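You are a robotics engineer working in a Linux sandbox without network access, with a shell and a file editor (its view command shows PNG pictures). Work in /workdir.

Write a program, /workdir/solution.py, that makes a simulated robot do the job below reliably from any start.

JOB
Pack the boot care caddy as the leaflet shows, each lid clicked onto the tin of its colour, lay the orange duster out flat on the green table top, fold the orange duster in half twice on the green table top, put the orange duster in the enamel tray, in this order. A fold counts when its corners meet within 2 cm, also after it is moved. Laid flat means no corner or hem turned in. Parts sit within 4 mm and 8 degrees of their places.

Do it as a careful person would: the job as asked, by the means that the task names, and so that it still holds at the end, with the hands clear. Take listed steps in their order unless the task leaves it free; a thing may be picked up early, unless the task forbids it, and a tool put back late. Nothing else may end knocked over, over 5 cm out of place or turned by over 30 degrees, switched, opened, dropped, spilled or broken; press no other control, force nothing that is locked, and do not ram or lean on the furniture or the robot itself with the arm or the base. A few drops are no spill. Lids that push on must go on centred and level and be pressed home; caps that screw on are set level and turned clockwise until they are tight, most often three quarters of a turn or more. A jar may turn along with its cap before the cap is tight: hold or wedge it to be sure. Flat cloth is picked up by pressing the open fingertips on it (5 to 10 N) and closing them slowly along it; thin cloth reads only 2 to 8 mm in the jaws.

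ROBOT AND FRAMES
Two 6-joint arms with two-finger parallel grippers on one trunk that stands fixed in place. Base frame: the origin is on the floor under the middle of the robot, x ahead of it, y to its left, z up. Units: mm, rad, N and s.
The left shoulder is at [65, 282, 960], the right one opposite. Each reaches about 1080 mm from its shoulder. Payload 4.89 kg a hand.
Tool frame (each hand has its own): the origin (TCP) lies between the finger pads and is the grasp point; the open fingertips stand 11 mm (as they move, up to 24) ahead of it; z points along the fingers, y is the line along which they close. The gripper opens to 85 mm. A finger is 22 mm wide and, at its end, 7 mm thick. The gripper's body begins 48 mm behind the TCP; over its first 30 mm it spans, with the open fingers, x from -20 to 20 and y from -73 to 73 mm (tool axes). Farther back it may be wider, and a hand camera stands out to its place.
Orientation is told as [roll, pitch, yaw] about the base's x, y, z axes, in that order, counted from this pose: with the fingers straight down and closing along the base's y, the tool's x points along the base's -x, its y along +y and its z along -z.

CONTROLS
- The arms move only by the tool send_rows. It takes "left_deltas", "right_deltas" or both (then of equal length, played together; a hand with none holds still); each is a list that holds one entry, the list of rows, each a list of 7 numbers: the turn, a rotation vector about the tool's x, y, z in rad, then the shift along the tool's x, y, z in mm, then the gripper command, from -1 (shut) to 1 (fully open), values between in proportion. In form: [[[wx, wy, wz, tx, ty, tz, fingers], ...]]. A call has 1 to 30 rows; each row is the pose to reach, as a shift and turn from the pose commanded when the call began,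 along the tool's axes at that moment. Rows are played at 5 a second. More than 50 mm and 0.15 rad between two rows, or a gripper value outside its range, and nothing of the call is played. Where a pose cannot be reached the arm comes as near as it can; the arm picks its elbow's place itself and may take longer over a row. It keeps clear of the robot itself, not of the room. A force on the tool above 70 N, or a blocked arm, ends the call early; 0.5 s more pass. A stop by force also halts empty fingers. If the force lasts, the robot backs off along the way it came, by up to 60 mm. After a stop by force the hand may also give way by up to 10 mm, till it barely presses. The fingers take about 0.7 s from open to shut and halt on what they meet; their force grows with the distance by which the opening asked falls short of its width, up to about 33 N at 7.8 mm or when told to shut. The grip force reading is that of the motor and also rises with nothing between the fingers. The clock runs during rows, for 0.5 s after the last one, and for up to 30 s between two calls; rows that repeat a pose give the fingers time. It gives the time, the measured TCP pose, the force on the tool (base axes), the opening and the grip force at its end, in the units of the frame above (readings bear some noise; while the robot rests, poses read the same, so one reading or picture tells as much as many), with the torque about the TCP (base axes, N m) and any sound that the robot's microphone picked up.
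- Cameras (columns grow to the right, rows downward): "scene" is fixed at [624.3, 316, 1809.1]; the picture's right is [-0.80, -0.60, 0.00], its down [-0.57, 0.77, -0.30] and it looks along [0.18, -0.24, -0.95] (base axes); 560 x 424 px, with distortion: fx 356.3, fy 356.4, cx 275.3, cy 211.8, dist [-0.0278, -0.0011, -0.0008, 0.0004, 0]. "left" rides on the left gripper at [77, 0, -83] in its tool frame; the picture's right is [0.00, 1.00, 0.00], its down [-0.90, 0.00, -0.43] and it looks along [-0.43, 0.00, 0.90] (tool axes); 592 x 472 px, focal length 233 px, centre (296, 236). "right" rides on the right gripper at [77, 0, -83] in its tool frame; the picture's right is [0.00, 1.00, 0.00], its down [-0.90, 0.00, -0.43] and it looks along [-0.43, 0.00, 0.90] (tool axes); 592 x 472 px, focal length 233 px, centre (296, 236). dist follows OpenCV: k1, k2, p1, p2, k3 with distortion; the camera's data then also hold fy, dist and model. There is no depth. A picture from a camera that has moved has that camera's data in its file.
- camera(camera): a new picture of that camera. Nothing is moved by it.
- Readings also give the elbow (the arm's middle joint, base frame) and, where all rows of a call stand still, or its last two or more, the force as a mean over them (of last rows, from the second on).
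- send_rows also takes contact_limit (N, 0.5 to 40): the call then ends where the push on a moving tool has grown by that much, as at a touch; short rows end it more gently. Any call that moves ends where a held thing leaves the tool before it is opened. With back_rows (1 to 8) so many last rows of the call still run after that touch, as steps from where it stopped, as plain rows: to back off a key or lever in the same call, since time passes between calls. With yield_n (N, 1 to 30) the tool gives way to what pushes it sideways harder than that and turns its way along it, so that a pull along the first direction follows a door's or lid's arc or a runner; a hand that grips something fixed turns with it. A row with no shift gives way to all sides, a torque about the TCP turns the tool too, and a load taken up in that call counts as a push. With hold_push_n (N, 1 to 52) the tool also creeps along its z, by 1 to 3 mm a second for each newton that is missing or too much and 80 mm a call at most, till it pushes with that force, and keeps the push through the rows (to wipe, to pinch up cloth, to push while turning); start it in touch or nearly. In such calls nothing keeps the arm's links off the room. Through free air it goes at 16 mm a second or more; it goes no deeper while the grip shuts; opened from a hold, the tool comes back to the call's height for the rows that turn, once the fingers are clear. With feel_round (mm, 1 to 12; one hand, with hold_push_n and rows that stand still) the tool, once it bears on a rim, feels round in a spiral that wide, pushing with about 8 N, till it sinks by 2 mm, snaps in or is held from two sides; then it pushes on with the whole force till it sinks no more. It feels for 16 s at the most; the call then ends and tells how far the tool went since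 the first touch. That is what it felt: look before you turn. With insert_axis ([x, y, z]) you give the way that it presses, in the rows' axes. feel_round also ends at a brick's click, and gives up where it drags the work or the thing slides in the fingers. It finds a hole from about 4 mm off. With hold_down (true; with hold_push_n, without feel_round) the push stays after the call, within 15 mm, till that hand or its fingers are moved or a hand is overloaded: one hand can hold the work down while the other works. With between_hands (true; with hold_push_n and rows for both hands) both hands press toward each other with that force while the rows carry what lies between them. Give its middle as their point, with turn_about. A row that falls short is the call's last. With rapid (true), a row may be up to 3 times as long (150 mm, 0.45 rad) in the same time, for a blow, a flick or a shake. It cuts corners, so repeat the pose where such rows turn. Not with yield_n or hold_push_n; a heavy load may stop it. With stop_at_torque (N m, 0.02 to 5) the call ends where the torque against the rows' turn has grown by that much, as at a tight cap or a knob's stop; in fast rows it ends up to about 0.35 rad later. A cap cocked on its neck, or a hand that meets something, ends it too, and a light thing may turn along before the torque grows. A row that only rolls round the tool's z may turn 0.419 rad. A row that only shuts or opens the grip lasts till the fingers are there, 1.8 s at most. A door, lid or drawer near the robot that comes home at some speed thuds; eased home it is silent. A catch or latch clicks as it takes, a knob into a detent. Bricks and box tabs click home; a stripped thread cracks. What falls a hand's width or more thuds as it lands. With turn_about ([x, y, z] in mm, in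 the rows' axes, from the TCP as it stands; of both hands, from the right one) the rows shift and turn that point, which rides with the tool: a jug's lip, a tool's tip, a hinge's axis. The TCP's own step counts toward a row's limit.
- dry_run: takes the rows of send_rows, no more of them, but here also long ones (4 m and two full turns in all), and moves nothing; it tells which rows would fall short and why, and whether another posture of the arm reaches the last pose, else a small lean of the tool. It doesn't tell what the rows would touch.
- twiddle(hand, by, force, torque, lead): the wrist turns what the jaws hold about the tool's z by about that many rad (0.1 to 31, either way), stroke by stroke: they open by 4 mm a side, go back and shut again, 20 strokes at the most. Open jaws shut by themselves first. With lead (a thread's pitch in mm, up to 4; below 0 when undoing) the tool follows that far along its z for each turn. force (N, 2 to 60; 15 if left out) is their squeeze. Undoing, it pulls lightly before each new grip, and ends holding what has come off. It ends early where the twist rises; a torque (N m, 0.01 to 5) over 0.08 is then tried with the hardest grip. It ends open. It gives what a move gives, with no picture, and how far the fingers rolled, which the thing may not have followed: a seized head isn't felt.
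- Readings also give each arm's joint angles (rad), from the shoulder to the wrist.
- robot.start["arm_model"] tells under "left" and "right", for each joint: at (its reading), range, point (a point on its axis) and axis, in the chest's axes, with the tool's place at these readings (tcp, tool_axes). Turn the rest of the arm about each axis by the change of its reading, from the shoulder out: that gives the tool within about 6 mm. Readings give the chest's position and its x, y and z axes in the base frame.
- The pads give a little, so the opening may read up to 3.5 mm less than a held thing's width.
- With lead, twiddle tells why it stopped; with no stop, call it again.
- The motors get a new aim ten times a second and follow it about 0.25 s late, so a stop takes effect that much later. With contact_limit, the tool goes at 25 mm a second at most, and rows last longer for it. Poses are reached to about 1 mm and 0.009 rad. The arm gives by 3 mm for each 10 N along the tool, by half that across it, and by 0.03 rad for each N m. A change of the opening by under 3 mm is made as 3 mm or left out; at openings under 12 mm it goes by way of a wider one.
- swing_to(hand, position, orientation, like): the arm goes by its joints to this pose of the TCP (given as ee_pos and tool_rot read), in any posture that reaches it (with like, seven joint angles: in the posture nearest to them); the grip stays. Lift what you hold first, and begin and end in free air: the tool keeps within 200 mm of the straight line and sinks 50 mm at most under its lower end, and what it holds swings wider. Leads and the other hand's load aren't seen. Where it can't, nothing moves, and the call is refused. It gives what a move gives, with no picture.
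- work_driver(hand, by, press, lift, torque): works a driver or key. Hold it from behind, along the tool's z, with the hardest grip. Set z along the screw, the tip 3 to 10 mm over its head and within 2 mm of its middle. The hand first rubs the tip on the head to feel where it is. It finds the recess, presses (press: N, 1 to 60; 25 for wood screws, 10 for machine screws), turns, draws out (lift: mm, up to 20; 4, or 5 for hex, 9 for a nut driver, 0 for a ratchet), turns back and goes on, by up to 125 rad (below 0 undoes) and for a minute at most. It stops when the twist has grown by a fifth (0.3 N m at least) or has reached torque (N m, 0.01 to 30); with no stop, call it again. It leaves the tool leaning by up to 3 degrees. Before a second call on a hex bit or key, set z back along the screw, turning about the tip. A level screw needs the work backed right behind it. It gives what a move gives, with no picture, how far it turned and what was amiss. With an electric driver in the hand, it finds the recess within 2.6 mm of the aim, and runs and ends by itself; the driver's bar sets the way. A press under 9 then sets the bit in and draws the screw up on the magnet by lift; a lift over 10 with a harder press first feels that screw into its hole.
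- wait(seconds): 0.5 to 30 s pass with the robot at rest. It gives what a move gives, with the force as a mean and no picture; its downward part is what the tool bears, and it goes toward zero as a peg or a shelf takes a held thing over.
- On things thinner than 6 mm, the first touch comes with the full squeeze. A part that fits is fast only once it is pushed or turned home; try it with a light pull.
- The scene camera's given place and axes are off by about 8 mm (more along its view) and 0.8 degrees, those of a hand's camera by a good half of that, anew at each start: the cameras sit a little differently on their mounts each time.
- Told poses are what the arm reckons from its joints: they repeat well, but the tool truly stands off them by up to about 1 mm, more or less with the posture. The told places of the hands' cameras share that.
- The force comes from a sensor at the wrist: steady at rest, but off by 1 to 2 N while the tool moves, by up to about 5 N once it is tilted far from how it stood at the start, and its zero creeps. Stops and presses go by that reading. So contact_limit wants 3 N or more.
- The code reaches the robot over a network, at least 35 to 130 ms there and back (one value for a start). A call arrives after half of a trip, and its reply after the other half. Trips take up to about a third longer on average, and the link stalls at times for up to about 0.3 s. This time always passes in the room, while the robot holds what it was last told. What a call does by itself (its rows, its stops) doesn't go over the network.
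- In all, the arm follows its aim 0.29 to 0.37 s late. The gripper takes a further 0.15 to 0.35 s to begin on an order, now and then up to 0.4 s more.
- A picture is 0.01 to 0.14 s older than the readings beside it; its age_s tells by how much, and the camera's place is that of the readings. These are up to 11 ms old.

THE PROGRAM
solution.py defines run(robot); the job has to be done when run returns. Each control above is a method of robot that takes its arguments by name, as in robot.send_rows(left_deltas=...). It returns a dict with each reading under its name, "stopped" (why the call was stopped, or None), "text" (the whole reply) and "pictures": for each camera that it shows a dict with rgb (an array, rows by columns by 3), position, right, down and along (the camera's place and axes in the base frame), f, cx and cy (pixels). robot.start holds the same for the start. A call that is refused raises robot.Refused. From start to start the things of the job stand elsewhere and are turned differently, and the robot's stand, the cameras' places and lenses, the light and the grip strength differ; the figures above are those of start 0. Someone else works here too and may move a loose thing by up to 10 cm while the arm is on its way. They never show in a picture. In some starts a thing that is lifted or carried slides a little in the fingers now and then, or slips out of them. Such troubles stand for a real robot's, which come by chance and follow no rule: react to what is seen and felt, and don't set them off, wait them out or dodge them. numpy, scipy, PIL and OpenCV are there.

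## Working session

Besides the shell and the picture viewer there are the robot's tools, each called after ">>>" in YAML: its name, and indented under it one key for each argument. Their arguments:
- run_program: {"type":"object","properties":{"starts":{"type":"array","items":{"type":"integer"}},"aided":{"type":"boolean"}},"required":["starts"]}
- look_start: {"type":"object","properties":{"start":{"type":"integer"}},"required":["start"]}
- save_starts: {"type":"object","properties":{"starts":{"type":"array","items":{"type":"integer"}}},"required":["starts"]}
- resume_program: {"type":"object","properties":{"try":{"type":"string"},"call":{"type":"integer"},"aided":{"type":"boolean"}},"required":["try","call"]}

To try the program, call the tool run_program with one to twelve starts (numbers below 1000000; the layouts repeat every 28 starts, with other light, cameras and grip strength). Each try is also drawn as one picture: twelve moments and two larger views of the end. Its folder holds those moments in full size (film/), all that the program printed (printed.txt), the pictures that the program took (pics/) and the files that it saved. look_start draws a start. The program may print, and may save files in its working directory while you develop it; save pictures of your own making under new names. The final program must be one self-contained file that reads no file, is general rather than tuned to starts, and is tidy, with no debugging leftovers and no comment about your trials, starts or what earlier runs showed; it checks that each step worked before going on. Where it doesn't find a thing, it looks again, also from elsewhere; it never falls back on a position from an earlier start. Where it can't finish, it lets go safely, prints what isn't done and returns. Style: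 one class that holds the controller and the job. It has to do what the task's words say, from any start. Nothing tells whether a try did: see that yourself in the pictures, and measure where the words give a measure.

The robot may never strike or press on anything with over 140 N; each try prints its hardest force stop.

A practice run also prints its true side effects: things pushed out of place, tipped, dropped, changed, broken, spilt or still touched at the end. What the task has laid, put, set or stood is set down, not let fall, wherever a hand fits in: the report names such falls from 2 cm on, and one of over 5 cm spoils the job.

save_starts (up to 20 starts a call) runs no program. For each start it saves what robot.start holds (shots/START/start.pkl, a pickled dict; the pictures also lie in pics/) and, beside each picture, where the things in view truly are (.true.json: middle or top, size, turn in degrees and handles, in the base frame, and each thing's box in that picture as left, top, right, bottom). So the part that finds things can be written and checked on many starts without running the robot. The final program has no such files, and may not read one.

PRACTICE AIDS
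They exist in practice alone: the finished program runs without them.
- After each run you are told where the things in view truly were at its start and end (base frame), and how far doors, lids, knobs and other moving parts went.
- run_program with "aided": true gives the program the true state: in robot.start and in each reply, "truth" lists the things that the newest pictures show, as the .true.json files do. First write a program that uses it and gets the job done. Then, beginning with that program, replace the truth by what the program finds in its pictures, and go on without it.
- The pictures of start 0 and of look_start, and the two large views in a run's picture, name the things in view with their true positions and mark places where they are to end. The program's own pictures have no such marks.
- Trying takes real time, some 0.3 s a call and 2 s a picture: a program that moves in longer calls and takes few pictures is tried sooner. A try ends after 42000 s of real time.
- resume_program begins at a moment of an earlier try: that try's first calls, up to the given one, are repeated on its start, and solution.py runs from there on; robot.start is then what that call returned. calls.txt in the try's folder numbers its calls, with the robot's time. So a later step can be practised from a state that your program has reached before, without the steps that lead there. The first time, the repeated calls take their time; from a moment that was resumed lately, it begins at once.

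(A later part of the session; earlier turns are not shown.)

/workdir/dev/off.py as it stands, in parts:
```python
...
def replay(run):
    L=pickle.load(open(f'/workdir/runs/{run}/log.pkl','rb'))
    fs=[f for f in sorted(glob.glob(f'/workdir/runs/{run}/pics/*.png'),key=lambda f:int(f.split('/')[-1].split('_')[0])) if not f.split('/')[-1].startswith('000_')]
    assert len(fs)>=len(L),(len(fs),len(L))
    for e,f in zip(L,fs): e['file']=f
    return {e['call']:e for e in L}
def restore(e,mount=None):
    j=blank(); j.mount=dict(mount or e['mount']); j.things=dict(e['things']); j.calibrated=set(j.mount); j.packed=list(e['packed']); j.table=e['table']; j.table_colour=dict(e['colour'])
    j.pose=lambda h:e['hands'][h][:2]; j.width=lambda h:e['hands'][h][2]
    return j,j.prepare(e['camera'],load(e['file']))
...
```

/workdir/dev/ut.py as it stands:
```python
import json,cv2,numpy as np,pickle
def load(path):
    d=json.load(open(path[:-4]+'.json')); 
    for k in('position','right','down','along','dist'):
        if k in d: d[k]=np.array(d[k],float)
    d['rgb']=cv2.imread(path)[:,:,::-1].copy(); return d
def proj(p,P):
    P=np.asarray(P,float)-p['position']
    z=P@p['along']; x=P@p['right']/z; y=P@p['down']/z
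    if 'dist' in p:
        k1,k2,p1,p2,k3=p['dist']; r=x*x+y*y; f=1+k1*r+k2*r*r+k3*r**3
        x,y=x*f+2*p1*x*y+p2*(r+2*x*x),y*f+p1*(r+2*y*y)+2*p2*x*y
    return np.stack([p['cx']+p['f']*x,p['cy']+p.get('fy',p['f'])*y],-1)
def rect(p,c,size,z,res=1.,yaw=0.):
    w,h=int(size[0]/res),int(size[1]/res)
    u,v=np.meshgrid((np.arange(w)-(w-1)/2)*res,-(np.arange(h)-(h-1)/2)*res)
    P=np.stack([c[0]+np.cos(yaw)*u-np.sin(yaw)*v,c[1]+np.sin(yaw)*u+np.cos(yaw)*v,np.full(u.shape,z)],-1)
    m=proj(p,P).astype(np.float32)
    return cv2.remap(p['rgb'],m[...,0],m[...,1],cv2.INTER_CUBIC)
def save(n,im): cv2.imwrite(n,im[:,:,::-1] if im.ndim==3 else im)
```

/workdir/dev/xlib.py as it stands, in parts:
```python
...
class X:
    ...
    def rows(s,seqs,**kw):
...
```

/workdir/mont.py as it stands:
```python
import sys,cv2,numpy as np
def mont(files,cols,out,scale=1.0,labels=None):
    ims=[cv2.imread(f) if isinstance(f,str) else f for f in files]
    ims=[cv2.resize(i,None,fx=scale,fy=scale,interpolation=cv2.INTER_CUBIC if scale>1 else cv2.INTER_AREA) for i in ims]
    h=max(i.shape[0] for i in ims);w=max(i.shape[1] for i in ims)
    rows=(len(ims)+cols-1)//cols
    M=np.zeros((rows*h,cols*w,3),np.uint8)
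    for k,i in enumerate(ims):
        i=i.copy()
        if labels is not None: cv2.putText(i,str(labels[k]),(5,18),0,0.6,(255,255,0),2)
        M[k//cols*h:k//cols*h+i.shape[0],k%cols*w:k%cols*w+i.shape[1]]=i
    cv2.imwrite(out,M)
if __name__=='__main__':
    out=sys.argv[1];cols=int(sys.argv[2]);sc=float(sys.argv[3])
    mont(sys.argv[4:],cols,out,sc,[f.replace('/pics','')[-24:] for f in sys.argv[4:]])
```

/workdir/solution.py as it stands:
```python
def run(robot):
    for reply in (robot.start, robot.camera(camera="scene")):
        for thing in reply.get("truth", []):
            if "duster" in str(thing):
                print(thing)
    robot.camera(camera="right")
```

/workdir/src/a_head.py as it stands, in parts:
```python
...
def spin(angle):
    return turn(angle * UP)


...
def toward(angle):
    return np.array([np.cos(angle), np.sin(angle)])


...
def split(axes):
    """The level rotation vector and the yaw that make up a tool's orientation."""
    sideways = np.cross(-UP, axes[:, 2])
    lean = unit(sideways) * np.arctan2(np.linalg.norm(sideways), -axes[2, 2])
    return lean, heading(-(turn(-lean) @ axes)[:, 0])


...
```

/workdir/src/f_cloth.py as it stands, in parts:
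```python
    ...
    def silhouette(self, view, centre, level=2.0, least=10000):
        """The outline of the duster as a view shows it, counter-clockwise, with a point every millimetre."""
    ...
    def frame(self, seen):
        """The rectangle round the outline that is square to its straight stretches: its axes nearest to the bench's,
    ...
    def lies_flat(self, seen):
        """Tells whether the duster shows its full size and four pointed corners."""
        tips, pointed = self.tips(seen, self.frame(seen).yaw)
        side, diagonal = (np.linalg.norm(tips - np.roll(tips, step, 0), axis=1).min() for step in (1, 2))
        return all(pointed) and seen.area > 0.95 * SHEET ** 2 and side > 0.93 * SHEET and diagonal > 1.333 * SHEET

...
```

>>> resume_program:
  try: "101_start492"
  call: 283
  aided: true

```text
start 492: the program ran to its end; ended at 549 s after 2 calls; force stops 0; side effects: none; picture: runs/102_start492/film.png
truly, at the start (base frame, mm): boot care caddy middle [390.0, 502.0, 753.0], turned 174.0 degrees; black polish tin middle [329.0, 377.0, 757.0], turned -131.0 degrees; red polish tin middle [705.0, 268.0, 757.0], turned -172.0 degrees; green polish tin middle [361.0, 247.0, 757.0], turned -103.0 degrees; black shoe brush middle [572.0, 257.0, 757.0], turned 99.0 degrees; yellow shoe brush middle [359.0, 309.0, 757.0], turned -3.0 degrees; leather oil bottle middle [648.0, 386.0, 777.0], turned -17.0 degrees; black tin lid middle [447.0, 171.0, 746.0], turned -31.0 degrees; red tin lid middle [318.0, 157.0, 746.0], turned 13.0 degrees; green tin lid middle [472.0, 321.0, 746.0], turned -122.0 degrees; orange duster middle [1020.0, 445.0, 762.0], its own corners [[944.0, 520.0, 744.0], [1028.0, 547.0, 751.0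], [1024.0, 371.0, 762.0], [937.0, 374.0, 745.0]], 25% lying open; green table top top [960.0, 350.0, 740.0], turned 0.0 degrees; tray top [923.0, 227.0, 744.0], turned 7.0 degrees; leaflet middle [495.0, 684.0, 873.0], turned 0.0 degrees
truly, at the end (base frame, mm): boot care caddy middle [392.0, 503.0, 753.0], turned 174.0 degrees; black polish tin middle [481.0, 472.0, 769.0], turned -138.0 degrees; red polish tin middle [414.0, 479.0, 769.0], turned -141.0 degrees; green polish tin middle [347.0, 484.0, 769.0], turned -2.0 degrees; black shoe brush middle [459.0, 531.0, 769.0], turned 174.0 degrees; yellow shoe brush middle [334.0, 544.0, 769.0], turned -5.0 degrees; leather oil bottle middle [288.0, 490.0, 789.0], turned -11.0 degrees; black tin lid middle [481.0, 472.0, 783.0], turned 12.0 degrees; red tin lid middle [414.0, 479.0, 783.0], turned 67.0 degrees; green tin lid middle [347.0, 484.0, 783.0], turned -80.0 degrees; orange duster middle [511.0, 243.0, 742.0], its own corners [[367.0, 396.0, 741.0], [375.0, 113.0, 763.0], [659.0, 93.0, 742.0], [654.0, 379.0, 754.0]], 98% lying open; green table top top [960.0, 350.0, 740.0], turned 0.0 degrees; tray top [925.0, 228.0, 744.0], turned 7.0 degrees
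{'name': 'orange duster', 'centre': [511.0, 243.0, 742.0], 'corners': [[648.0, 387.0, 743.0], [367.0, 396.0, 741.0], [375.0, 113.0, 763.0], [659.0, 93.0, 742.0]], 'top_z': 763.0, 'own_corners': [[367.0, 396.0, 741.0], [375.0, 113.0, 763.0], [659.0, 93.0, 742.0], [654.0, 379.0, 754.0]], 'lies_open': 0.98}
{'name': 'orange duster', 'centre': [511.0, 243.0, 742.0], 'corners': [[648.0, 387.0, 743.0], [367.0, 396.0, 741.0], [375.0, 113.0, 763.0], [659.0, 93.0, 742.0]], 'top_z': 763.0, 'own_corners': [[367.0, 396.0, 741.0], [375.0, 113.0, 763.0], [659.0, 93.0, 742.0], [654.0, 379.0, 754.0]], 'lies_open': 0.98}
```

>>> resume_program:
  try: "101_start481"
  call: 387
  aided: true

```text
start 481: the program ran to its end; ended at 797 s after 2 calls; force stops 0; side effects: none; picture: runs/103_start481/film.png
truly, at the start (base frame, mm): boot care caddy middle [938.0, 215.0, 753.0], turned 73.0 degrees; black polish tin middle [746.0, 290.0, 757.0], turned -97.0 degrees; red polish tin middle [728.0, -14.0, 757.0], turned 120.0 degrees; green polish tin middle [732.0, 379.0, 757.0], turned 156.0 degrees; black shoe brush middle [768.0, 139.0, 757.0], turned -50.0 degrees; yellow shoe brush middle [800.0, 382.0, 757.0], turned -90.0 degrees; leather oil bottle middle [851.0, 22.0, 777.0], turned 72.0 degrees; black tin lid middle [658.0, 172.0, 746.0], turned 114.0 degrees; red tin lid middle [639.0, 391.0, 746.0], turned -63.0 degrees; green tin lid middle [643.0, 258.0, 746.0], turned -88.0 degrees; orange duster middle [930.0, -335.0, 761.0], its own corners [[1000.0, -268.0, 744.0], [1018.0, -326.0, 747.0], [843.0, -330.0, 741.0], [859.0, -253.0, 742.0]], 26% lying open; green table top top [850.0, -260.0, 740.0], turned -90.0 degrees; tray top [729.0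, -257.0, 744.0], turned -106.0 degrees; enamel tray middle [729.0, -257.0, 752.0], turned -106.0 degrees
truly, at the end (base frame, mm): boot care caddy middle [976.0, 218.0, 753.0], turned 86.0 degrees; black polish tin middle [947.0, 128.0, 769.0], turned -95.0 degrees; red polish tin middle [952.0, 196.0, 769.0], turned 146.0 degrees; green polish tin middle [957.0, 264.0, 769.0], turned 158.0 degrees; black shoe brush middle [1006.0, 156.0, 769.0], turned 86.0 degrees; yellow shoe brush middle [1014.0, 279.0, 769.0], turned -94.0 degrees; leather oil bottle middle [960.0, 322.0, 789.0], turned 146.0 degrees; black tin lid middle [947.0, 128.0, 783.0], turned 128.0 degrees; red tin lid middle [952.0, 196.0, 783.0], turned -36.0 degrees; green tin lid middle [957.0, 264.0, 783.0], turned -50.0 degrees; orange duster middle [744.0, 35.0, 742.0], its own corners [[899.0, 172.0, 745.0], [609.0, 189.0, 745.0], [588.0, -99.0, 754.0], [880.0, -112.0, 752.0]], 97% lying open; green table top top [850.0, -260.0, 740.0], turned -90.0 degrees; tray top [730.0, -257.0, 744.0], turned -106.0 degrees; enamel tray middle [730.0, -257.0, 752.0], turned -106.0 degrees
{'name': 'orange duster', 'centre': [744.0, 35.0, 742.0], 'corners': [[899.0, 172.0, 745.0], [609.0, 189.0, 745.0], [588.0, -99.0, 754.0], [880.0, -112.0, 752.0]], 'top_z': 756.0, 'own_corners': [[899.0, 172.0, 745.0], [609.0, 189.0, 745.0], [588.0, -99.0, 754.0], [880.0, -112.0, 752.0]], 'lies_open': 0.97}
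{'name': 'orange duster', 'centre': [744.0, 35.0, 742.0], 'corners': [[899.0, 172.0, 745.0], [609.0, 189.0, 745.0], [588.0, -99.0, 754.0], [880.0, -112.0, 752.0]], 'top_z': 756.0, 'own_corners': [[899.0, 172.0, 745.0], [609.0, 189.0, 745.0], [588.0, -99.0, 754.0], [880.0, -112.0, 752.0]], 'lies_open': 0.97}
```

```bash
cd /workdir && cp final_101.py solution.py && sed -n '1455,1522p;1983,2146p' solution.py; cat dev/t81.py; ls dev | tr '\n' ' '; grep -l "tips\|lies_flat" dev/*.py
```

```text
        for place in places + self.table_spots()[::2]:
            for _ in range(2):
                hand = self.viewer("left" if place[1] > 0 else "right")
                self.park(OTHER[hand])
                view = self.look_at(hand, place, 340, opening=85)
                guesses = [guess for guess in self.guess_blocks(view, TRAY, place, 330) if self.on_table(guess[1], -60)]
                if not guesses:
                    break
                score, place, yaw = guesses[0]
                fit = self.fit_tray(view, place, (yaw, yaw + np.pi / 2))
                if score > 0.5 and fit:
                    self.things[TRAY] = fit.pose
                    return view
        raise RuntimeError("the tray is not to be seen")

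    def calibrate_on_tray(self, hand):
        """Calibrates a hand's camera on the tray, which it looks at in three ways."""
        self.park(OTHER[hand])
        place, axes = self.things[TRAY]
        views = [self.look_at(hand, place, distance, twist, 85)
                 for distance, twist in ((340, 0), (280, -1.3), (280, 1.3))]
        for _ in range(2):
            fits = list(filter(None, (self.fit_tray(view, place, [heading(axes[:, 0])]) for view in views)))
            if len(fits) < 2:
                return
            self.calibrate(hand, [(TRAY, fit) for fit in fits])
            for view in views:
                self.aim(view)
        self.things[TRAY] = fits[0].pose

    def outside_tray(self, places):
        """How far places lie outside the tray's rim."""
        position, axes = self.things[TRAY]
        return (abs((places - position[:2]) @ axes[:2, :2]) - SIZE["tray"][:2]).max(-1)

    @staticmethod
    def corner(rim, index):
        """The tip of the outline near a point of it, and the directions of the edges after and before."""
        lines = []
        for way in (1, -1):
            points = rim[(index + way * np.arange(8, 45)) % len(rim)]
            direction = np.linalg.svd(points - points.mean(0))[2][0]
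            lines.append((points.mean(0), direction * np.sign(direction @ (points[-1] - points[0]))))
        (first, after), (second, before) = lines
        tip = first + after * np.linalg.lstsq(np.stack([after, -before], 1), second - first, rcond=None)[0][0]
        sharp = np.linalg.norm(rim[(index + np.arange(-15, 16)) % len(rim)] - tip, axis=1).min() < 6
        angle = (heading(before) - heading(after)) % (2 * np.pi)
        return SimpleNamespace(tip=tip if sharp else rim[index], index=index, angle=angle,
                               inward=toward(heading(after) + angle / 2))

    def outermost(self, seen, *directions):
        """The corner that lies farthest in two directions, or where it would lie if it were not curled."""
        corner = self.corner(seen.rim, np.argmax(seen.rim @ sum(directions)))
        around = seen.rim[np.linalg.norm(seen.rim - corner.tip, axis=1) < 75]
        uncurled = sum((around @ direction).max() * direction for direction in directions)
        return corner.tip if corner.angle < 2 else uncurled

    def corners(self, rim):
        """The outline's corners, in their order."""
        ahead, behind = np.roll(rim, -18, 0) - rim, rim - np.roll(rim, 18, 0)
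        bend = wrap(heading(ahead.T) - heading(behind.T))
        sharpest = (bend == ndimage.maximum_filter1d(bend, 45, mode="wrap")) & (bend > 0.6)
        found = [self.corner(rim, index) for index in np.flatnonzero(sharpest)]
        return [corner for corner in found
                if corner.angle < 2.3 and depth_in(rim, corner.tip + 55 * corner.inward) > 12]

    # ---------------------------------------------------------------- choosing where to work

    def frame(self, seen):
        """The rectangle round the outline that is square to its straight stretches: its axes nearest to the bench's,
        its sides and how much of it the duster fills."""
        chords = heading((np.roll(seen.rim, -15, 0) - np.roll(seen.rim, 15, 0)).T)
        yaws = heading(self.bench.ahead) + np.radians(np.arange(-45, 45, 0.5))
        yaw = yaws[np.exp(12 * np.cos(4 * (chords - yaws[:, None]))).sum(1).argmax()]
        axes = spin(yaw)[:2, :2]
        low, high = (seen.rim @ axes).min(0), (seen.rim @ axes).max(0)
        depth, width = high - low
        return SimpleNamespace(yaw=yaw, ahead=axes[:, 0], aside=axes[:, 1], centre=axes @ (low + high) / 2,
                               depth=depth, width=width, fill=seen.area / depth / width)

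    @staticmethod
    def tips(seen, yaw, bluntest=31):
        """The outermost points along the diagonals of a duster that lies square to a heading, counter-clockwise
        from the one to the right of that heading, and whether the outline is pointed there."""
        tips, pointed = [], []
        for angle in yaw + np.arange(-1, 6, 2) * np.pi / 4:
            out, beside = (seen.rim @ spin(angle)[:2, :2]).T
            tips.append(seen.rim[out.argmax()])
            pointed.append(np.ptp(beside[out > out.max() - 5]) < bluntest)
        return np.array(tips), pointed

    def hem(self, seen, facing):
        """The side of the duster that faces this way: its ends, how far it bulges between them, whether it lies open
        from corner to corner, how much it lacks, where the duster's middle would be without that lack,
        and how likely it is turned over on top."""
        axes = spin(facing)[:2, :2]
        low, high = np.percentile(seen.rim @ axes, (7, 93), axis=0)
        points = np.linspace((low[0] + SHEET, low[1]), (low[0] + SHEET, high[1]), 25) @ axes.T
        lack = np.array([max(-depth_in(seen.rim, point), 0) for point in points])
        places = self.grid(seen.centre, 200, 2)
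        out, along = np.moveaxis(places @ axes, -1, 0)
        depth = np.interp(along, (points @ axes)[:, 1], lack)
        inside = cv2.fillPoly(np.zeros(out.shape, np.uint8),
                              [((seen.rim - places[0, 0])[:, ::-1] / 2).astype(np.int32)], 1)
        band = (ndimage.binary_erosion(inside, iterations=5) & (depth > 0.3 * lack.max())
                & (low[0] + SHEET - out < 2 * depth + 25))
        shading = ndimage.gaussian_gradient_magnitude(self.plan_view(seen.view, places, TABLE + 2)[0][..., 2], 0.7) / 2
        tips, pointed = self.tips(seen, facing)
        length, outward = np.linalg.norm(tips[0] - tips[1]), toward(heading(tips[0] - tips[1]) + np.pi / 2)
        beyond = (seen.rim - tips[0]) @ outward
        ends = np.array([tip + beyond[np.linalg.norm(seen.rim - tip, axis=1) < 60].max() * outward for tip in tips[:2]])
        return SimpleNamespace(facing=facing, ends=ends, length=length,
                               bulge=((seen.rim - ends.mean(0)) @ outward).max(),
                               open=all(pointed[:2]) and length > 0.9 * SHEET,
                               flaw=np.ptp(lack) + lack.mean(), middle=points.mean(0) - SHEET / 2 * toward(facing),
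                               on_top=ramp(np.percentile(np.append(shading[band], 0), 96), 0.025, 0.05))

    @staticmethod
    def on_cloth(seen, place):
        """A place, drawn toward the duster's middle until it lies well within the outline."""
        return next((spot for spot in np.linspace(place, seen.centre, 30) if depth_in(seen.rim, spot) > 22),
                    seen.centre)

    @staticmethod
    def slack(seen, places):
        """How far two hands that press on the open duster may draw apart before it is taut between them."""
        row = heading(places["left"] - places["right"])
        along, beside = ((seen.rim - places["right"]) @ spin(row)[:2, :2]).T
        width = np.ptp(along[abs(beside) < 5])
        return np.clip(SHEET + 2 - width, 0, 25) if width > 0.6 * SHEET else 0.0

    def turn_round(self, seen, middle, swing, force=5.0, axis=None):
        """Turns the duster about a middle where it has room for that, and takes that middle to the bench's.
        The hands press on an axis with this heading, if one is given."""
        bench = self.bench
        spots = bench.centre + patch((-66, 0), (-90, 90)) @ (bench.ahead, bench.aside)
        swept = np.concatenate([(seen.rim[::10] - middle) @ spin(-share * swing)[:2, :2]
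                                for share in np.linspace(0, 1, 9)])
        bare, clear = self.leeway(spots[:, None] + swept)
        across = bench.facing + np.pi / 2 - swing / 2
        row = toward(across if axis is None else snap(across, axis, 2))
        places = {hand: self.on_cloth(seen, seen.centre + side * 105 * row) for hand, side in SIDE.items()}
        nearest = min((place - middle) @ spin(-share * swing)[:2, :2] @ bench.ahead for place in places.values()
                      for share in (0, 1))
        spot = spots[np.argmin(np.maximum(12 - clear, 0) + 0.05 * np.maximum(-bare, 0)
                               + 0.1 * np.linalg.norm(spots - bench.centre, axis=1)
                               + 5 * np.maximum(18 - nearest - (spots - bench.edge) @ bench.ahead, 0))]
        self.glide(places, middle, [(spot, 0.0), (spot, swing), (bench.centre, swing)], force)
        self.tried = [(facing + swing, method) for facing, method in self.tried]

    def draw_in(self, seen, frame, hem, wiping=False):
        """Slides the duster to the middle of the bench by its far side."""
        edge, ahead = self.bench.edge, self.bench.ahead
        places = {hand: self.on_cloth(seen, hem.middle + 85 * frame.ahead + side * (frame.width / 2 - 40) * frame.aside)
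                  for hand, side in SIDE.items()}
        swing = wrap(heading(ahead) - frame.yaw)
        out = edge + (25 - min((place - hem.middle) @ frame.ahead for place in places.values())) * ahead
        self.glide(places, hem.middle, [(out, swing)] * 2 * wiping + [(self.bench.centre, swing)],
                   apart=self.slack(seen, places))

    def wipe(self, seen, frame, hem):
        """Slides most of the duster out over the table's edge and back, which unrolls what is tucked under it."""
        self.draw_in(seen, frame, hem, wiping=True)

    def turn_over(self, seen, frame, hem):
        """Lets the duster hang out from the ends of its near side and drags it back over the table's edge,
        upside down, which unrolls what was turned over on top."""
        bench, row, middle = self.bench, hem.ends[0] - hem.ends[1], hem.ends.mean(0)
        places = {hand: self.on_cloth(seen, middle + 60 * frame.ahead + side * 0.37 * row)
                  for hand, side in SIDE.items()}
        goal = bench.edge - (22 - 4 * (self.fumbles % 2)) * bench.ahead
        self.glide(places, middle, [(goal, wrap(heading(bench.aside) - heading(row)))],
                   apart=self.slack(seen, places) * hem.open)
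        self.duster = bench.centre - 40 * bench.ahead
        jutting = self.see_duster()
        if jutting.area < seen.area - 0.12 * SHEET ** 2:
            raise RuntimeError("too much of the duster hangs over the edge")
        holds = self.raise_hem(jutting, 1, 6)
        self.lead(holds, (-38, 60, 0.1), (10, 28, 0), (185, 16, 0), (236, 12, -0.35), step=22, settle=1)
        self.pinched.clear()
        self.lead(holds, (238, 12, -0.35), opening=14, settle=3)
        self.lead(holds, (262, 14, -0.2), (274, 40, 0), step=9)
        self.lead(holds, (240, 140, 0), opening=60)

    def was_tried(self, facing, method):
        return any(method == used and abs(wrap(facing - faced)) < 0.8 for faced, used in self.tried)

    def remedies(self, seen):
        """The ways of working on the duster's flaws that have not been tried since it last grew:
        their promise, the side to turn to the robot, and the method."""
        hems = [self.hem(seen, facing) for facing in self.frame(seen).yaw + np.arange(4) * np.pi / 2]
        for index, hem in enumerate(hems):
            if hem.flaw > 5 and not self.was_tried(hem.facing, self.wipe):
                yield hem.flaw * (1 - 0.4 * hem.on_top) * (0.3 if hem.open else 1), hem, self.wipe
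            awkward = hem.bulge > 20 or self.fumbles > 1 and toward(hem.facing) @ self.bench.ahead < -0.7
            turns = sum(method == self.turn_over for _, method in self.tried)
            if hem.length > 0.65 * SHEET and not awkward and turns < 3:
                flaw = max(share * hems[index - step].flaw * (0.6 + 0.6 * hems[index - step].on_top)
                           for step, share in ((1, 0.7), (2, 1), (3, 0.7)))
                yield flaw * (1 if hem.open else 0.3 * (hem.length / SHEET) ** 4), hem, self.turn_over

    def smooth(self, seen):
        """Applies the most promising remedy; tells whether one was left."""
        near = heading(-self.bench.ahead)
        if seen.area > self.largest + 0.015 * SHEET ** 2:
            self.largest, self.tried = seen.area, self.tried[-1:]
        ways = list(self.remedies(seen))
        if not ways:
            return False
        _, hem, method = max(ways, key=lambda way: way[0] / (1 + 0.3 * abs(wrap(near - way[1].facing))))
        self.tried = [way for way in self.tried if method == self.wipe or way[1] == method] + [(hem.facing, method)]
        for _ in range(3):
            swing = wrap(near - hem.facing)
            middle = hem.middle if method == self.wipe else self.hem(seen, hem.facing + np.pi).middle
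            if abs(swing) < 0.35 and np.linalg.norm(self.bench.centre - middle) < 90:
                (method if hem.bulge < 30 else self.wipe)(seen, self.frame(seen), hem)
                break
            swing = np.clip(swing, -1.7, 1.7)
            self.turn_round(seen, middle, swing)
            seen = self.see_duster()
            if self.lies_flat(seen):
                break
            hem = self.hem(seen, snap(hem.facing + swing, self.frame(seen).yaw))
        return True

    def lies_flat(self, seen):
        """Tells whether the duster shows its full size and four pointed corners."""
        tips, pointed = self.tips(seen, self.frame(seen).yaw)
        side, diagonal = (np.linalg.norm(tips - np.roll(tips, step, 0), axis=1).min() for step in (1, 2))
        return all(pointed) and seen.area > 0.95 * SHEET ** 2 and side > 0.93 * SHEET and diagonal > 1.333 * SHEET

    def tauten(self, seen):
import re,glob,sys,numpy as np,pickle
np.set_printoptions(precision=0,suppress=True,linewidth=200)
A={2:[],3:[],4:[]}
for d in sorted(x for a in sys.argv[1:] for x in glob.glob(f'/workdir/runs/{a}*/dbg.txt')):
    if re.search('094_start41[68]|095_start418',d): continue
    try: L={e['call']:e for e in pickle.load(open(d[:-7]+'log.pkl','rb'))}; b=L[max(L)]['extra']['bench']
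    except Exception: continue
    if not b: continue
    tops=[]; out={}; sh=[]
    for l in open(d):
        if ' CLOTH ' in l and '[[' in l: c=np.array(eval(re.search(r'\[\[.*\]\]',l)[0]),float)
        if ' shifts ' in l: tops.append(c[:,2]>780)
        m=re.match(r' *(\d+) .*ROUND done ([34])',l)
        if m and len(tops)>=2:
            t1,t2=tops[-2:]; order=[np.flatnonzero((t1==a)&(t2==k))[0] for a,k in ((1,0),(0,0),(0,1),(1,1))]
            cen=np.array(L[int(m[1])]['truth']['orange duster']['centre'][:2]); g=cen-c[:,:2].mean(0); g/=np.linalg.norm(g)
            if m[2]=='3': s=np.sign(g@b.aside)
            n=np.array([-g[1],g[0]])*s; u,v=(g+n)/2**.5,(g-n)/2**.5
            q=c[order]-c.mean(0); out[int(m[2])]=np.r_[q[:,:2]@u,q[:,:2]@v,q[3,2]-q[0,2]]
    if 4 in out:
        for k in out: A[k].append(out[k])
        print(d.split('/')[-2][:3],d.split('/')[-2][-3:],*[' '.join('%3d'%round(x) for x in out[k][i:j])+' |' for i,j in ((0,4),(4,8),(8,9)) for k in (3,4)])
np.set_printoptions(precision=1)
for k in (3,4): print(k,np.mean(A[k],0),np.std(A[k],0))
print(np.std(np.array(A[4])-A[3],0))
pickle.dump(A,open('/tmp/A.pkl','wb'))
clasp.inc colstat.py cur.py e1.py e2.py e3.py e4.py e5.py e6.py e_caddy_v1.txt ed.py f_cloth_v1.txt f_cloth_v2.txt f_cloth_v3.txt f_cloth_v4.txt fake.py foldsum.py front.inc kin0.py lab.py lab2.py lint.py m101.png m101b.png m101c.png m101d.png nip.inc off.py res.sh s2.sh seg.sh sh.sh show.sh side.inc sil.pkl slips.py stowsum.py stray.sh stroke.inc sum.sh t1.py t10.py t11.py t12.py t13.py t14.py t15.py t16.py t17.py t18.py t19.py t2.py t20.py t21.py t22.py t23.py t24.py t25.py t26.py t27.py t28.py t3.py t4.py t40.py t41.py t42.py t43.py t44.py t45.py t46.py t5.py t50.py t51.py t52.py t53.py t54.py t55.py t56.py t57.py t58.py t59.py t6.py t60.py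 t61.py t62.py t63.py t64.py t65.py t66.py t67.py t68.py t69.py t7.py t70.py t71.py t72.py t73.py t74.py t75.py t76.py t77.py t78.py t79.py t8.py t80.py t81.py t9.py t90.py t91.py t92.py t93.py tidy.inc tmp.py tmp.tmpl ut.py wrap.py x.sh x1.py x10.tmpl x11.tmpl x12.tmpl x13.tmpl x14.tmpl x15.tmpl x16.tmpl x17.tmpl x18.tmpl x19.tmpl x2.py x20.tmpl x21.tmpl x22.tmpl x23.tmpl x24.tmpl x25.tmpl x26.tmpl x27.body x27.tmpl x28.tmpl x29.tmpl x3.py x30.tmpl x31.tmpl x32.tmpl x33.tmpl x34.tmpl x35.tmpl x36.tmpl x37.tmpl x4.py x5.py x6.py x7.py x8.py x9.tmpl xlib.py dev/e4.py
dev/t42.py
dev/t45.py
dev/t51.py
dev/t64.py
dev/t65.py
dev/x1.py
dev/x6.py
```

```bash
cd /workdir && cat dev/t64.py; echo ------; cat dev/t65.py; echo -----; cat dev/lab.py | head -60; echo ----; cat dev/lab2.py | head -50; grep -l "sil.pkl" dev/*.py; cat dev/t79.py dev/t80.py | head -70
```

```text
import sys; sys.path.insert(0,'/workdir/dev')
from fake import *
for run in ['087_start380','087_start390','078_start306','087_start371','087_start395']:
    e=entry(run); j,f,_=rig(e); b=j.bench; a=heading(b.ahead); j.dbg_peek=lambda *a:None
    j.P=lambda *a:a[0] in('dodge','clasp','stow') and print('    ',a[0],*a[-2:])
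    def hard(h,p,m):
        r,be,ro,bend=j.posture(h,p); return 165<r<814 and abs(ro)<3.03 and bend<4.72 and SIDE[h]*p[1][:,2]@spin(be)[:,1]<.825
    f.j=SimpleNamespace(reaches=hard,posture=j.posture,gap=j.gap)
    j.see_tray=lambda v:None
    print(run,b.edge)
    for name,dep,wid,w in(('over',300,300,2),('f1',300,300,2),('f2',300,150,3),('stow',150,150,4)):
        f.p={h:(at(j.shoulder(h)+(400,0,0),TABLE+290),tool_axes(0)) for h in SIDE}; j.state.update(f.read())
        s=sheet(b.edge+(dep/2-28)*b.ahead,dep,wid,a); j.duster=s.centre; j.width=lambda h:w
        j.silhouette=lambda v,c,l=2,m=0:s if l==2 else sheet(s.centre+70*b.ahead,dep,wid,a)
        j.see_duster()
        hem=SimpleNamespace(ends=j.tips(sheet(b.centre,300,300,a),a+np.pi)[0][:2],open=True)
        trial('  '+name,j,f,{'over':lambda:j.turn_over(sheet(b.centre,300,300,a),j.frame(s),hem),'f1':lambda:j.fold(s,1),'f2':lambda:j.fold(s,2),'stow':lambda:j.stow(s)}[name]); j.pinched={}
------
import sys; sys.path.insert(0,'/workdir/dev')
from fake import *
for run in ['087_start380','087_start390','087_start371','087_start395','087_start364','087_start374']:
    e=entry(run); j,f,_=rig(e); b=j.bench; a=heading(b.ahead); j.dbg_peek=lambda *a:None
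    j.P=lambda *a:a[0] in('stow',) and print('    ',a[0],*a[-2:])
    rec=[]
    def hard(h,p,m):
        c,r=j.limbs(h,p); k=np.r_[0:29]; c,r=c[k],r[k]
        z=c[:,2]-r-TABLE+1000*~np.array([j.on_table(q,-40) for q in c]); g=j.clearance(c,j.things)-r
        rec.append((z.min(),z.argmin(),g.min(),g.argmin(),c[z.argmin()],c[g.argmin()],h,f.calls)); return True
    f.j=SimpleNamespace(reaches=hard,posture=j.posture,gap=j.gap)
    j.see_tray=lambda v:None
    print(run,b.edge)
    for name,dep,wid,w in(('over',300,300,2),('f1',300,300,2),('f2',300,150,3),('stow',150,150,4)):
        f.p={h:(at(j.shoulder(h)+(400,0,0),TABLE+290),tool_axes(0)) for h in SIDE}; j.state.update(f.read())
        s=sheet(b.edge+(dep/2-28)*b.ahead,dep,wid,a); j.duster=s.centre; j.width=lambda h:w
        j.silhouette=lambda v,c,l=2,m=0:s if l==2 else sheet(s.centre+70*b.ahead,dep,wid,a)
        j.see_duster(); rec.clear(); f.calls=0
        hem=SimpleNamespace(ends=j.tips(sheet(b.centre,300,300,a),a+np.pi)[0][:2],open=True)
        {'over':lambda:j.turn_over(sheet(b.centre,300,300,a),j.frame(s),hem),'f1':lambda:j.fold(s,1),'f2':lambda:j.fold(s,2),'stow':lambda:j.stow(s)}[name](); j.pinched={}
        m=min(rec,key=lambda r:r[0]); n=min(rec,key=lambda r:r[2])
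        print('  ',name,f'table {m[0]:.0f} ball {m[1]} {m[4].round()} {m[6:]} things {n[2]:.0f} ball {n[3]} {n[5].round()} {n[6:]}')
-----
Z3=np.zeros(3)
def snap(j,tag,hands=('left',),save=True):
    for h in hands:
        v=j.look(h)
        if save: cv2.imwrite(f'near_{j.robot.n:03}.png',cv2.putText(np.ascontiguousarray(np.asarray(v.lens['rgb'])[:400,96:496,::-1]),tag,(3,392),0,.5,(0,255,255),1))
    d=TRUTH['orange duster']; j.P('SNAP',tag,'open',d['lies_open'],'top',d['top_z']-740,(DT()-(0,0,740)).astype(int).tolist(),'@',d['call'])
def stroke(j,moves,force=4,step=10,opening=0,rise=60):
    ways={h:j.stances(h,at((np.add(a,b))/2,TABLE),unit(np.subtract(b,a)),0)[0] for h,(a,b) in moves.items()}
    def st(k,z): return {h:(at(moves[h][k],TABLE+z),w.yaw,split(w.pose[1])[0]) for h,w in ways.items()}
    if any(np.linalg.norm(j.tip(h)[:2]-moves[h][0])>60 for h in moves):
        for h in sorted(moves,key=lambda h:np.linalg.norm(j.tip(h)[:2]-moves[h][0])): j.sweep({h:st(0,110)[h]},step=45,opening=opening)
    j.sweep(st(0,22),settle=1,opening=opening)
    j.sweep(st(0,-2),contact_limit=4)
    j.play({h:[(*j.pose(h),opening)]*3 for h in moves},hold_push_n=force)
    n=int(max(np.linalg.norm(np.subtract(b,a)) for a,b in moves.values())/step)+1
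    j.play({h:[(j.pose(h)[0]+at(np.subtract(b,a),0)*min(k,n)/n,j.pose(h)[1],opening) for k in range(1,n+3)] for h,(a,b) in moves.items()},hold_push_n=force)
    j.dbg2('stroked')
    j.play({h:[(*j.within_reach(h,raised(j.pose(h),r)),opening) for r in (15,rise/2+10,rise,rise)] for h in moves})
def diag(k):
    C=DT()[:,:2]; return C[k],unit(unit(C[(k+1)%4]-C[k])+unit(C[k-1]-C[k]))
def trial(j,spots,opening,offset,force=7,mode=0.5,step=4.0,lift=0):
    """spots {hand:(tip,inward)}; mode .5 inner fixed, 0 symmetric, -.5 outer fixed"""
    mid={h:at(t+(offset+opening/2)*u,TABLE) for h,(t,u) in spots.items()}
    ways={h:j.stances(h,mid[h],spots[h][1],0)[0] for h in spots}
    def st(z): return {h:(mid[h]+z*UP,w.yaw,split(w.pose[1])[0]) for h,w in ways.items()}
    if any(np.linalg.norm(j.tip(h)[:2]-mid[h][:2])>60 for h in spots):
        for h in sorted(spots,key=lambda h:np.linalg.norm(j.tip(h)-mid[h])): j.sweep({h:st(110)[h]},step=45,opening=opening)
    j.sweep(st(18),settle=2,opening=opening)
    j.sweep(st(-3),contact_limit=5)
    j.play({h:[(*j.pose(h),opening)]*4 for h in spots},hold_push_n=force)
    W=[*np.arange(opening,2.5,-step)[1:],0,0,0]
    j.play({h:[(j.pose(h)[0]+at(u,0)*(opening-w)*mode,j.pose(h)[1],w) for w in W] for h,(t,u) in spots.items()},hold_push_n=force)
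    w1={h:j.width(h) for h in spots}
    j.play({h:[(*raised(j.pose(h),z),0) for z in (8,16,16)] for h in spots})
    j.P('TRIAL',opening,offset,force,mode,step,w1,{h:j.width(h) for h in spots})
    snap(j,f'held {opening} {offset} {force} {mode}',('left',))
    j.play({h:[(*raised(j.pose(h),-z),0) for z in (8,16,16)] for h in spots})
    W=[*np.arange(13,opening+8,8),opening+8,opening+8]
    j.play({h:[(j.pose(h)[0]-at(u,0)*w/2,j.pose(h)[1],w) for w in W] for h,(t,u) in spots.items()},hold_push_n=4)
    j.play({h:[(*raised(j.pose(h),z),opening+8) for z in (15,40,40)] for h in spots})
    snap(j,'let go',('left',),False)
----
def snapshot(j,tag,hands=('right',),box=(200,380,206,386)):
    for h in hands:
        v=j.look(h); a,b,c,d=box
        im=cv2.resize(np.ascontiguousarray(np.asarray(v.lens['rgb'])[a:b,c:d,::-1]),(440,440),interpolation=cv2.INTER_CUBIC)
        cv2.imwrite(f'near_{j.robot.n:03}.png',cv2.putText(im,h+' '+tag,(3,432),0,.6,(0,255,255),1))
    d=TRUTH['orange duster']; j.P('SNAP',tag,'open',d['lies_open'],'top',d['top_z']-740,(DT()-(0,0,740)).astype(int).tolist(),'@',d['call'])
def wrapsnap(name,after=True,hands=('right',),box=(170,350,206,386)):
    f=getattr(Job,name)
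    def g(s,*a,**k):
        r=f(s,*a,**k); snapshot(s,name,hands,box); return r
    setattr(Job,name,g)
HANG=False
dev/t41.py
dev/t42.py
dev/t43.py
dev/t44.py
dev/t45.py
import re,sys
from off import *
from multiprocessing import Pool
def one(d):
    out=[]; run=d.split('/')[-2]
    try: R=replay(run)
    except Exception as e: return out
    for l in open(d):
        m=re.match(r' *(\d+) .*ROUND done (2)',l)
        if not m or int(m[1]) not in R: continue
        e=R[int(m[1])]; t=e['truth'].get('orange duster')
        if not t: continue
        c=np.array(t['own_corners']); D=np.sort(np.linalg.norm(c[:,None]-c,axis=-1)[np.triu_indices(4,1)])
        j,v=restore(e); j.bench=e['extra']['bench']; s=j.silhouette(v,np.array(t['centre']))
        if not s: continue
        f=j.frame(s); short,long=sorted((f.depth,f.width))
        lo=snap(heading(c.mean(0)[:2]-s.centre),f.yaw+np.pi/2*(f.depth>f.width),2); h=j.hem(s,lo)
        cut=[]
        for k in (-1,1):
            a,b=toward(lo),toward(lo+k*np.pi/2); i=np.argmax(s.rim@(a+b)); ar=s.rim[np.linalg.norm(s.rim-s.rim[i],axis=1)<50]
            cut.append((ar@a).max()+(ar@b).max()-s.rim[i]@(a+b))
        out.append((round(max(cut),1),round(D[1]),f'{run[:3]}_{run[-3:]}:{m[1]} {short:.0f} {long:.0f} {f.fill:.3f} L{h.length:.0f} {h.open} A{s.area/900:.1f}'))
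    return out
if __name__=='__main__':
    D=sorted(x for a in sys.argv[1:] for x in glob.glob(f'/workdir/runs/{a}*/dbg.txt'))
    A=sorted(sum(Pool(2).map(one,D),[])); print(len(A))
    for i,a in enumerate(A):
        if i>len(A)-10 or a[1]>15 or 'False' in a[2]: print(*a)
import re,sys
from off import *
from multiprocessing import Pool
def one(d):
    out=[]; run=d.split('/')[-2]
    try: R=replay(run)
    except Exception as e: return out
    for l in open(d):
        m=re.match(r' *(\d+) .*ROUND done (2)',l)
        if not m or int(m[1]) not in R: continue
        e=R[int(m[1])]; t=e['truth'].get('orange duster')
        if not t: continue
        c=np.array(t['own_corners']); D=np.sort(np.linalg.norm(c[:,None]-c,axis=-1)[np.triu_indices(4,1)])
        j,v=restore(e); j.bench=e['extra']['bench']; s=j.silhouette(v,np.array(t['centre']))
        if not s: continue
        f=j.frame(s); short,long=sorted((f.depth,f.width))
        lo=snap(heading(c.mean(0)[:2]-s.centre),f.yaw+np.pi/2*(f.depth>f.width),2); h=j.hem(s,lo)
        cut=[]
        for k in (-1,1):
            a,b=toward(lo),toward(lo+k*np.pi/2); i=np.argmax(s.rim@(a+b)); ar=s.rim[np.linalg.norm(s.rim-s.rim[i],axis=1)<50]
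            o,be=(s.rim@spin(heading(a+b))[:2,:2]).T; cut.append(np.ptp(be[o>o.max()-5]))
        out.append((round(max(cut),1),round(D[1]),f'{run[:3]}_{run[-3:]}:{m[1]} {short:.0f} {long:.0f} {f.fill:.3f} L{h.length:.0f} {h.open} A{s.area/900:.1f}'))
    return out
if __name__=='__main__':
    D=sorted(x for a in sys.argv[1:] for x in glob.glob(f'/workdir/runs/{a}*/dbg.txt'))
    A=sorted(sum(Pool(2).map(one,D),[])); print(len(A))
    for i,a in enumerate(A):
        if i>len(A)-10 or a[1]>15 or 'False' in a[2]: print(*a)
```

```bash
cd /workdir/dev && cat > t94.py <<'E'
import re,sys,pickle
from off import *
from multiprocessing import Pool
def one(d):
    out=[]; run=d.split('/')[-2]
    try: R=replay(run)
    except Exception as e: return out
    for l in open(d):
        m=re.match(r' *(\d+) .*ROUND done ([01])',l)
        if not m or int(m[1]) not in R: continue
        e=R[int(m[1])]; t=e['truth'].get('orange duster')
        if not t or t['lies_open']<0.95: continue
        c=np.array(t['own_corners'])
        try:
            j,v=restore(e); j.bench=e['extra']['bench']; s=j.silhouette(v,np.array(t['centre']))
        except Exception as x: continue
        if not s or not j.lies_flat(s): continue
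        f=j.frame(s); rows=[]
        ax=spin(f.yaw)[:2,:2]
        for angle in f.yaw+np.arange(-1,6,2)*np.pi/4:
            o,be=(s.rim@spin(angle)[:2,:2]).T
            k=np.argmax(c[:,:2]@toward(angle)); inward=212-np.linalg.norm(c[k,:2]-t['centre'][:2])
            rows.append((np.ptp(be[o>o.max()-5]),np.ptp(be[o>o.max()-3]),c[k,2]-740,inward,212-(o.max()-s.centre@toward(angle))))
        out.append((run,int(m[1]),int(m[2]),np.array(rows),t['lies_open'],s.area/900))
    return out
if __name__=='__main__':
    D=sorted(x for a in sys.argv[1:] for x in glob.glob(f'/workdir/runs/{a}*/dbg.txt'))
    A=sum(Pool(2).map(one,D),[]); pickle.dump(A,open('/tmp/F.pkl','wb'))
    A=[a for a in A if a[2]==1]; print(len(A))
    for a in sorted(A,key=lambda a:a[3][:,0].max()):
        r=a[3]; print(a[0][:3],a[0][-3:],a[1],r[r[:,0].argmax()].round().astype(int),'top',r[:,2].max(),'in',r[:,3].max().round(),a[4],round(a[5],1))
E
head -30 off.py; time python3 t94.py 08 09 100
```

```text
import sys,json,pickle,glob,time,numpy as np,cv2
sys.path.insert(0,'/workdir/dev'); sys.path.insert(0,'/workdir')
from ut import load
from mont import mont
np.set_printoptions(precision=2,suppress=True,linewidth=200)
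src=''.join(open(f).read() for f in sorted(glob.glob('/workdir/src/[a-y]_*.py')))
exec(compile(src,'sol','exec'),globals())
NAMES={'boot care caddy':'wooden caddy','black polish tin':'black tin','red polish tin':'red tin','green polish tin':'green tin','black tin lid':'black lid','red tin lid':'red lid','green tin lid':'green lid','black shoe brush':'black brush','yellow shoe brush':'yellow brush','leather oil bottle':'oil bottle'}
def truth(s):
    T={}
    for c in ['scene','left','right']:
        for t in json.load(open(f'/workdir/shots/{s}/pics/000_{c}.true.json'))['things']: T[NAMES.get(t['name'],t['name'])]=t
    return T
CAM=np.array([[0,1,0],[-0.9024,0,-0.4309],[-0.4309,0,0.9024]]).T
def blank():
    j=Job.__new__(Job); j.table_colour={}; j.mount={}; j.things={}; j.table=None; j.calibrated=set(); j.dbg_hand=lambda *a:None; j.dbg_caddy=lambda *a:None; j.packed=[]; j.packer='left'; j.state={'chest position':[0,0,960.]}; return j
def getview(j,path,width=85):
    p=load(path); cam=path[:-4].split('_')[-1]
    A=np.array([p['right'],p['down'],p['along']]).T; R=A@CAM.T; pos=p['position']-R@LENS
    j.pose=lambda h:(pos,R); j.width=lambda h:width
    return j.prepare(cam,p)
def draw(j,view,fits,scale=1,mask=True):
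    im=np.ascontiguousarray(np.asarray(view.lens['rgb'])[:,:,::-1]); im=cv2.resize(im,None,fx=scale,fy=scale,interpolation=cv2.INTER_CUBIC)
    if mask:
        cs,_=cv2.findContours(cv2.resize((view.free<.5).astype(np.uint8),None,fx=scale,fy=scale),cv2.RETR_LIST,cv2.CHAIN_APPROX_SIMPLE); cv2.drawContours(im,cs,-1,(255,0,255),1)
    for n,f in fits.items():
        if f is None: continue
        px=(j.project(view,f.pose[0]+f.local@f.pose[1].T)+.5)*scale-.5
        for q in px: cv2.circle(im,tuple(np.round(q*16).astype(int)),8,(255,255,0),-1,cv2.LINE_AA,4)
        cv2.putText(im,f'{n} {f.support:.2f}',tuple((px.mean(0)+[-30,-15*scale]).astype(int)),0,.4,(0,0,255),1)
45
095 425 344 [14  9  6  5  5] top 8.0 in 10.0 1.0 96.8
094 418 352 [14 10  1  1  1] top 3.0 in 8.0 0.99 96.7
100 435 308 [14  9 12 11  5] top 12.0 in 23.0 0.99 96.7
094 412 364 [15 10  5  4  4] top 10.0 in 7.0 0.98 97.7
095 418 410 [15 10  1 10 11] top 2.0 in 10.0 0.99 96.1
095 422 292 [15  9  1  3  5] top 1.0 in 7.0 1.0 97.3
087 390 496 [15 10  3  9  8] top 15.0 in 11.0 0.98 96.3
094 403 266 [15  9  1  7  8] top 2.0 in 7.0 0.98 97.5
087 377 284 [15 10  5  3  3] top 5.0 in 8.0 0.99 97.6
097 436 75 [15 11  6  8  7] top 11.0 in 8.0 0.98 97.3
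100 446 325 [15 11  2 10 11] top 6.0 in 10.0 1.0 96.9
095 421 229 [15 10  1  8 10] top 24.0 in 21.0 0.99 98.0
087 364 259 [15 10  8 10  8] top 8.0 in 13.0 0.99 97.1
087 386 278 [15 10  1  5  7] top 9.0 in 8.0 1.0 97.0
100 443 304 [15 11  1  8 10] top 12.0 in 13.0 0.98 96.5
094 407 316 [15 11  1  8  9] top 5.0 in 8.0 1.0 97.3
098 418 2 [16 10  1 10 11] top 2.0 in 10.0 0.99 96.2
100 446 287 [16 10  2  9 11] top 6.0 in 12.0 0.98 96.2
094 419 320 [16 12  1  3  6] top 4.0 in 12.0 1.0 97.7
087 395 282 [16 10  1  4  8] top 3.0 in 9.0 1.0 96.5
100 464 298 [16 12  1  5  7] top 7.0 in 9.0 0.98 98.1
087 371 296 [16 12  2  8  8] top 6.0 in 9.0 0.99 96.9
100 439 409 [16 12  1  2  3] top 2.0 in 8.0 1.0 97.3
087 398 400 [16 11  1  3  4] top 9.0 in 7.0 1.0 97.7
094 401 409 [16 10  7  9  8] top 7.0 in 9.0 0.98 97.2
094 410 359 [16 11  1  3  6] top 10.0 in 7.0 1.0 97.3
095 420 419 [16 12  1  2  5] top 2.0 in 12.0 0.99 97.2
087 390 270 [16 11  4  8  7] top 4.0 in 8.0 0.99 97.8
095 426 302 [17 12  1  7  7] top 12.0 in 7.0 0.99 97.9
094 408 392 [17 13  1  7  7] top 9.0 in 10.0 0.99 96.4
087 393 312 [17 13  1  8  9] top 5.0 in 10.0 0.99 96.7
095 423 353 [17 11 21 26 13] top 21.0 in 26.0 0.98 97.5
087 383 314 [18 14  1  7  7] top 14.0 in 19.0 0.97 95.9
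087 374 285 [18 13  1  8 13] top 4.0 in 8.0 1.0 96.4
087 368 383 [18 12  1  8  8] top 10.0 in 8.0 1.0 97.1
094 400 293 [18 14  1  3  4] top 9.0 in 13.0 1.0 97.8
095 436 735 [19 13 18 21 11] top 18.0 in 21.0 0.97 96.1
095 427 436 [19 12  1  5  7] top 8.0 in 9.0 0.99 96.3
087 380 263 [19 14  1  9 11] top 6.0 in 10.0 0.98 95.9
095 419 304 [20 14  6  6  3] top 6.0 in 11.0 0.99 98.1
094 416 283 [20 15  1 12 12] top 12.0 in 12.0 1.0 97.4
100 445 717 [23 17  1 11 10] top 5.0 in 11.0 0.98 97.6
100 444 323 [25 19  1  9 10] top 6.0 in 9.0 0.98 95.7
094 405 558 [29 25 14 22 14] top 14.0 in 22.0 1.0 96.6
100 441 508 [30 23  1 15 14] top 2.0 in 15.0 0.97 97.6
real	0m5.066s
user	0m6.208s
sys	0m1.294s
```

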